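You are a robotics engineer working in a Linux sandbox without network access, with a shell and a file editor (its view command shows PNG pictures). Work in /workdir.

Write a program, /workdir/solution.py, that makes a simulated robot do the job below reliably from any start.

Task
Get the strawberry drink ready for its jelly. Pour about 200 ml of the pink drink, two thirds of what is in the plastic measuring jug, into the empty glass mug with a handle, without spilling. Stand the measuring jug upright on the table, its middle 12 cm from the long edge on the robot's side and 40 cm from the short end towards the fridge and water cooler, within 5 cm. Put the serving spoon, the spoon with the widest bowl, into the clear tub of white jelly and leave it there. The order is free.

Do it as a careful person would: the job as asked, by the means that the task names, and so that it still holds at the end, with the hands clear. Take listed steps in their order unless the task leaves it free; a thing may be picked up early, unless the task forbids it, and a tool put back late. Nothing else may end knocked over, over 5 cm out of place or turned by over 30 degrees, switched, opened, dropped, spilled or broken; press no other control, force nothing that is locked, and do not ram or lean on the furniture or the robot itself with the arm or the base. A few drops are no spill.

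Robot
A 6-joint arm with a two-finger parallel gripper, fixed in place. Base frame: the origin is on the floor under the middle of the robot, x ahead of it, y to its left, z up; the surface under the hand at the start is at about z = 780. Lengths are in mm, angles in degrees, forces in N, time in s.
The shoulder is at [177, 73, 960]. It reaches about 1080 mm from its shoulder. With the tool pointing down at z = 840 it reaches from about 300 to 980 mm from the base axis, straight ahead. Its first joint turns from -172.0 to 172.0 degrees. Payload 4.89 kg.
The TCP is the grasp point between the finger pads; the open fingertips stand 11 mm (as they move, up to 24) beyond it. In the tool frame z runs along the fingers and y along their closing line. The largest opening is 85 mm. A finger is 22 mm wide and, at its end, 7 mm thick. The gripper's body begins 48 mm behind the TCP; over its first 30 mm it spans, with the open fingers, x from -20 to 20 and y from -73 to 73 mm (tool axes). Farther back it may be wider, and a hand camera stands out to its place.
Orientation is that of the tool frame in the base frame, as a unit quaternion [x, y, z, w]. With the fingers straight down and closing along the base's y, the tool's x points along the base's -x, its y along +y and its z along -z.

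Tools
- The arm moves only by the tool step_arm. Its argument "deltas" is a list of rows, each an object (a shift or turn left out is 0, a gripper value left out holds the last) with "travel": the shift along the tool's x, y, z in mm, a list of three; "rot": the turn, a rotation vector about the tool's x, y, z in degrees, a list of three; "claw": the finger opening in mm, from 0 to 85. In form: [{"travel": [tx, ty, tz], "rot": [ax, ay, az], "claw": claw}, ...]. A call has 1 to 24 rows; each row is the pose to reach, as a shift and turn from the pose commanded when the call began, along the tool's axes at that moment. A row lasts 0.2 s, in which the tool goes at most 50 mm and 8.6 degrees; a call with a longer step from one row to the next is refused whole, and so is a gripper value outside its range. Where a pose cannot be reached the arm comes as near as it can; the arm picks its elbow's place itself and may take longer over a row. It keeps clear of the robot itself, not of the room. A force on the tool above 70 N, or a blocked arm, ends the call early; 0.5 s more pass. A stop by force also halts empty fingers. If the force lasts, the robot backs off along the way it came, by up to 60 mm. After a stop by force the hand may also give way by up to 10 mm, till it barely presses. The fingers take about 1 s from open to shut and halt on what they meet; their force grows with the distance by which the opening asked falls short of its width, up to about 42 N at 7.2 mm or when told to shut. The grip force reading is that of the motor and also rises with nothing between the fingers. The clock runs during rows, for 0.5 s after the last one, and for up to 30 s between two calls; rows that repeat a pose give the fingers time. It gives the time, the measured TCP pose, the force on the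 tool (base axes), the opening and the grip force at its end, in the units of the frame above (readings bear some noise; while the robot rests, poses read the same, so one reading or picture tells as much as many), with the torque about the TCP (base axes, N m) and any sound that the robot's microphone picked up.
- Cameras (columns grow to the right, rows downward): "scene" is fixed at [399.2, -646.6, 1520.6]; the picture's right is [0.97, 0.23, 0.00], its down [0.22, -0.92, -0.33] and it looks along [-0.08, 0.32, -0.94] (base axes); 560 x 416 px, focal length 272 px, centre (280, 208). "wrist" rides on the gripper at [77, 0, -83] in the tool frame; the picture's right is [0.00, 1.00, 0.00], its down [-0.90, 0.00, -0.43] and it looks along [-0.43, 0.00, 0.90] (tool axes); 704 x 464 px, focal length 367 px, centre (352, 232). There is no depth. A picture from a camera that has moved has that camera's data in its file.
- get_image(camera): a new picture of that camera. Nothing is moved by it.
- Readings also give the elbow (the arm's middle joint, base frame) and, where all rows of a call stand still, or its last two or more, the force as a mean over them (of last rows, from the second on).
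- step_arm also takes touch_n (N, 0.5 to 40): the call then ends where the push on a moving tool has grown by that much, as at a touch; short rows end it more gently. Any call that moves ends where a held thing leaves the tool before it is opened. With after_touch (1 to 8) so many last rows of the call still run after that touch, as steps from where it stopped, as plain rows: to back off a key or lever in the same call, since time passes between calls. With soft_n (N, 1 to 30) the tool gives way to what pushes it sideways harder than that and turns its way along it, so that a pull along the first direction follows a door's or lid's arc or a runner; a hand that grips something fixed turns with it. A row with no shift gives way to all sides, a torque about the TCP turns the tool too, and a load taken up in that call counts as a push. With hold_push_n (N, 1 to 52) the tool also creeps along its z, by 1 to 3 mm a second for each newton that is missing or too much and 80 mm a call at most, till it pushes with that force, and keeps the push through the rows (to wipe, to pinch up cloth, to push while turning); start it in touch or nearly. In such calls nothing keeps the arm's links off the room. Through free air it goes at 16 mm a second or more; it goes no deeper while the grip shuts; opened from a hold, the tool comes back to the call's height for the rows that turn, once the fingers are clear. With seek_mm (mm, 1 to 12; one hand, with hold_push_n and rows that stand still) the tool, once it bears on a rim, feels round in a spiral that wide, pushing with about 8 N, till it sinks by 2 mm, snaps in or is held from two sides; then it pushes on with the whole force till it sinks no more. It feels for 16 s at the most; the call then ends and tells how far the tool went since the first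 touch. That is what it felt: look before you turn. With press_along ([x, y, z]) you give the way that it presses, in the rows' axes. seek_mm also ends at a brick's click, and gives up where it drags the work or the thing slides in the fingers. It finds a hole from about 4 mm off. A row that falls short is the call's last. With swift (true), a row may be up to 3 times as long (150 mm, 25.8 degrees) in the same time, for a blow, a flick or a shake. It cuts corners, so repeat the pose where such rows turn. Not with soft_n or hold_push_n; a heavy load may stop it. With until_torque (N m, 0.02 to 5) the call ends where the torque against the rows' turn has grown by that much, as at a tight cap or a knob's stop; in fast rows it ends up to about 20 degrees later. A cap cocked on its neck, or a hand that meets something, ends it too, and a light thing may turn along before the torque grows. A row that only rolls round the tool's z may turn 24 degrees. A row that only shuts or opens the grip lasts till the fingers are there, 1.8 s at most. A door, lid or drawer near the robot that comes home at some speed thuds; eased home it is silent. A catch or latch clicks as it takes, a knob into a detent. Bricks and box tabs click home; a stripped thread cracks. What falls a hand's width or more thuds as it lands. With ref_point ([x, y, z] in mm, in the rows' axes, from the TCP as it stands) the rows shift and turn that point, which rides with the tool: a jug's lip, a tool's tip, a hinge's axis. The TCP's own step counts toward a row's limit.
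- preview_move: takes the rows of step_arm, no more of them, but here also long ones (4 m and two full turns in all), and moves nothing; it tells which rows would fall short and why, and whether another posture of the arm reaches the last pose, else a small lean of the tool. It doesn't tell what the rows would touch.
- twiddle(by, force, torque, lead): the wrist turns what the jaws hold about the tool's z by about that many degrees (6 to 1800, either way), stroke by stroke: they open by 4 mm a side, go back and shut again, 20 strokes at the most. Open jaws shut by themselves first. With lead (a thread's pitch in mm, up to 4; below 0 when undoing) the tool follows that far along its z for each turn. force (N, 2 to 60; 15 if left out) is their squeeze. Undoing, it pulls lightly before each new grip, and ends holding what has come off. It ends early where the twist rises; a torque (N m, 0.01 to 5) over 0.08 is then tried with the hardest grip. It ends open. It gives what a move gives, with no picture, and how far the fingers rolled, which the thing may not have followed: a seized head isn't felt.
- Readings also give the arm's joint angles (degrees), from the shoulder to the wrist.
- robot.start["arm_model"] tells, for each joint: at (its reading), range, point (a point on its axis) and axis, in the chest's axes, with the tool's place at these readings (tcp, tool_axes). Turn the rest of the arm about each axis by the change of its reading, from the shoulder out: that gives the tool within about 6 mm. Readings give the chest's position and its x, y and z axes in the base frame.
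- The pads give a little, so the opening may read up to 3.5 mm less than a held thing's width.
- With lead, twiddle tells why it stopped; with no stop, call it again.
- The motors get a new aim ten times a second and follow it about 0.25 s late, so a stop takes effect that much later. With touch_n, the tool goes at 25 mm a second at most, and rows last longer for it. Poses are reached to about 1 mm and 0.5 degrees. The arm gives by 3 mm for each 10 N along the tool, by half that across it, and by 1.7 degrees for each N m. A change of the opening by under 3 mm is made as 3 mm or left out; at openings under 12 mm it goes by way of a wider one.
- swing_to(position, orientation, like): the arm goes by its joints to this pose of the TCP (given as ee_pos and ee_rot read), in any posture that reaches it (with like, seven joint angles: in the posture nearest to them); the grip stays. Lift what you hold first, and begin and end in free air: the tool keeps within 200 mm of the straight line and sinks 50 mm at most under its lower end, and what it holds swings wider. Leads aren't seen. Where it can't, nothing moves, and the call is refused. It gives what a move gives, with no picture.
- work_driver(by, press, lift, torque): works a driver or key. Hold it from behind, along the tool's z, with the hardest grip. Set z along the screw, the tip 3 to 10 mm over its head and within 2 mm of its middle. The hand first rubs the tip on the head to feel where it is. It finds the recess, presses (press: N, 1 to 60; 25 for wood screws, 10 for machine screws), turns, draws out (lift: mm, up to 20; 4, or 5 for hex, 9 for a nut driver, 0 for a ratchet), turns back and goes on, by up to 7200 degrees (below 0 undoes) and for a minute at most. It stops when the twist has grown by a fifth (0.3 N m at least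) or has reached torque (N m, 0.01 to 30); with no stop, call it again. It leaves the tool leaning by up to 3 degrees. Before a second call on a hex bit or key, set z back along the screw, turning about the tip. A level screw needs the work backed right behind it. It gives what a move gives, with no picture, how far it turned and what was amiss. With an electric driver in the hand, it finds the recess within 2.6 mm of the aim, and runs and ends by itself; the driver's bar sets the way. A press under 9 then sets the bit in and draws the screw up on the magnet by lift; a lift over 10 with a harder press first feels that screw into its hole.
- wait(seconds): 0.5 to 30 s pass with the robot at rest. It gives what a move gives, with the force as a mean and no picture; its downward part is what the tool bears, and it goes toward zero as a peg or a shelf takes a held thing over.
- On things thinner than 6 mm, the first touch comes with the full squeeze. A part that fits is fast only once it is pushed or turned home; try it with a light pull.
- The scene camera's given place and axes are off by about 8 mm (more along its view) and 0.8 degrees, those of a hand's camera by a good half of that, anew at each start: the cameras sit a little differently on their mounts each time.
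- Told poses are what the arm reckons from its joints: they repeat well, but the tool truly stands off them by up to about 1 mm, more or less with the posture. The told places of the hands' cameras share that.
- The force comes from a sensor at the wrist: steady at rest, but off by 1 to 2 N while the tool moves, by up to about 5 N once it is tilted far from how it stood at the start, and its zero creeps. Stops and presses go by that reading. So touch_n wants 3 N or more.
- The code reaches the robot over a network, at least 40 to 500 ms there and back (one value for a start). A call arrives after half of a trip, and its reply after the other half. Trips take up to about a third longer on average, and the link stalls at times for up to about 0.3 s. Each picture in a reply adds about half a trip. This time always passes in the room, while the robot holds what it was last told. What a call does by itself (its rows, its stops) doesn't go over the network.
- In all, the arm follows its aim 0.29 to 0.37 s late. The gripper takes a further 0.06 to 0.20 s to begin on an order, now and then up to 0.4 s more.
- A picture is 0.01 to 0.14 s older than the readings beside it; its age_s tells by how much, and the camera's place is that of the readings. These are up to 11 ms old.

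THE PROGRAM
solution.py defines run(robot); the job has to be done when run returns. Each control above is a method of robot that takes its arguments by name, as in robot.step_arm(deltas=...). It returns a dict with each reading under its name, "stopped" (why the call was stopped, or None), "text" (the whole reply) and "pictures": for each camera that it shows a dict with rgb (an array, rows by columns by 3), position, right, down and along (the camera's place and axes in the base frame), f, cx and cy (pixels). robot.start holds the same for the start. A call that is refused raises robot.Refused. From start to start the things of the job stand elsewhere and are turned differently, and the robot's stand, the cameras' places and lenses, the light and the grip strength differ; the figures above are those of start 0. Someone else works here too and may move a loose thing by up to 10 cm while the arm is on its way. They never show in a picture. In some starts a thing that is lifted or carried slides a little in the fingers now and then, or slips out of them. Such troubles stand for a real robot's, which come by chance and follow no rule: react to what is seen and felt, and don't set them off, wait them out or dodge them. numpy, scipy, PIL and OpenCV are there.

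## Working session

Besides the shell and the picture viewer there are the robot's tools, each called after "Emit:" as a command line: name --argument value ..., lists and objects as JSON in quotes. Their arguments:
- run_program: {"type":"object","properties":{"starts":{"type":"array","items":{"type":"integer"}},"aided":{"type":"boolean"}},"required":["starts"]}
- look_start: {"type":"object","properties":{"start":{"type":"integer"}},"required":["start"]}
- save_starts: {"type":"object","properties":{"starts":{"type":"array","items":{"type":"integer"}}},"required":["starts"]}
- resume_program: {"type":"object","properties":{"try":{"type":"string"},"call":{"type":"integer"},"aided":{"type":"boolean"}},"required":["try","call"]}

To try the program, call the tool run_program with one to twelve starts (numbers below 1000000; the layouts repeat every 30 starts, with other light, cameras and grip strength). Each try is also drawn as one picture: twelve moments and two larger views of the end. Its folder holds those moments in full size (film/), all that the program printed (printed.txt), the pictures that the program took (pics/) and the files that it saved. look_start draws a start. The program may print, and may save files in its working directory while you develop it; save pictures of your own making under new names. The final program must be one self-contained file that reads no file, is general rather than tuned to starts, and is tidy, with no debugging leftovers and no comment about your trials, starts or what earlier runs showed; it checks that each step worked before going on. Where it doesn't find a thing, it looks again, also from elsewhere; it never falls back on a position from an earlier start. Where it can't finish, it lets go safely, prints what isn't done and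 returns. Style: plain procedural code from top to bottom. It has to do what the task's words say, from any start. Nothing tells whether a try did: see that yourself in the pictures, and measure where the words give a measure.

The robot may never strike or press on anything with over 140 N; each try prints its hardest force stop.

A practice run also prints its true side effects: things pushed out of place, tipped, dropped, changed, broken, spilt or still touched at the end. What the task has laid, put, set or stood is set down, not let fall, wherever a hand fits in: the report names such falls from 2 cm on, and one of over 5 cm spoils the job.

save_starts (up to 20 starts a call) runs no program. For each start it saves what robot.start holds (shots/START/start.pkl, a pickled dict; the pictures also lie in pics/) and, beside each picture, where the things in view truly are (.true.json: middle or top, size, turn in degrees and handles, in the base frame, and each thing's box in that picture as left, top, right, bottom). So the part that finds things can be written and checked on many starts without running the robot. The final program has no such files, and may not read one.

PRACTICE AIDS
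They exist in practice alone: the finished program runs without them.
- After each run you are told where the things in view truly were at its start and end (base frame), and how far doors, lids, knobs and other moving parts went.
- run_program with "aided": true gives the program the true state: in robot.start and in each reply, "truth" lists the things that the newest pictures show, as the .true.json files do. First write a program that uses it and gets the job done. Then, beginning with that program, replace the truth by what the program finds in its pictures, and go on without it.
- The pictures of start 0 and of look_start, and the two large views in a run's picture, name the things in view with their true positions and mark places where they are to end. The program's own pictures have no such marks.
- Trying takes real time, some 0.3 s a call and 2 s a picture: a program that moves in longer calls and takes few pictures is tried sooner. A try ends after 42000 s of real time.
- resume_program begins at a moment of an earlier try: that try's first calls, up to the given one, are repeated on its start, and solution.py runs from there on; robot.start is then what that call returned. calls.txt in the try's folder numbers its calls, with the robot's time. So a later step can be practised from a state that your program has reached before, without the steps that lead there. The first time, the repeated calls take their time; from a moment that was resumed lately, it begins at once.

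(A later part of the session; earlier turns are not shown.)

View /workdir/view/a.png

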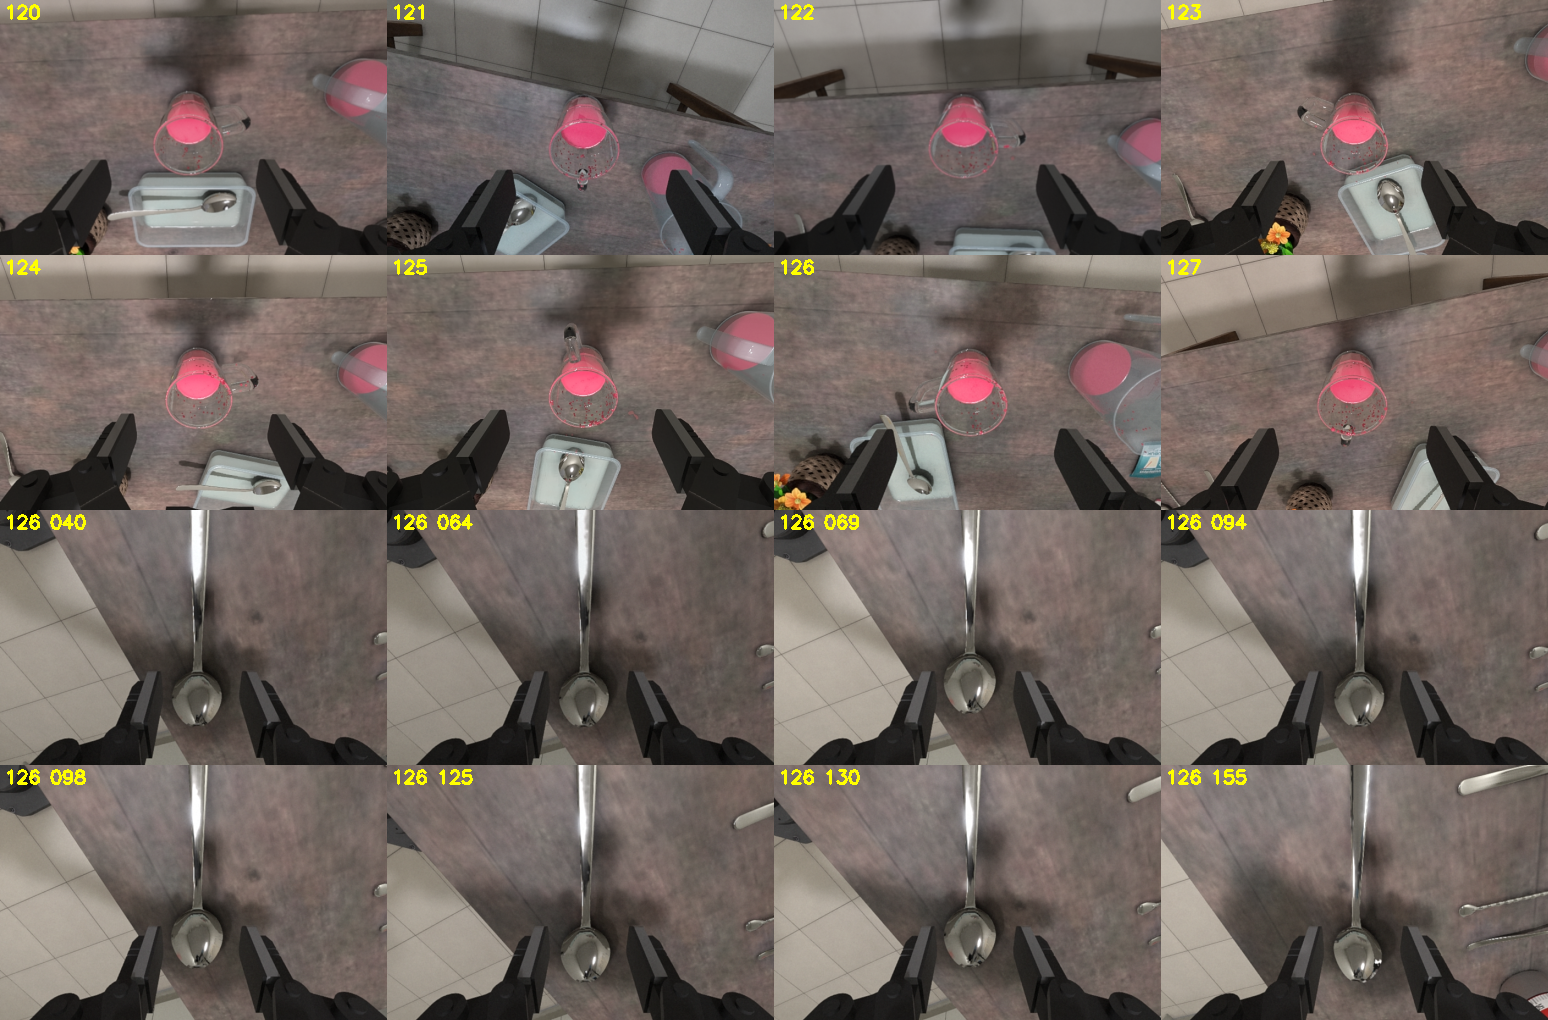

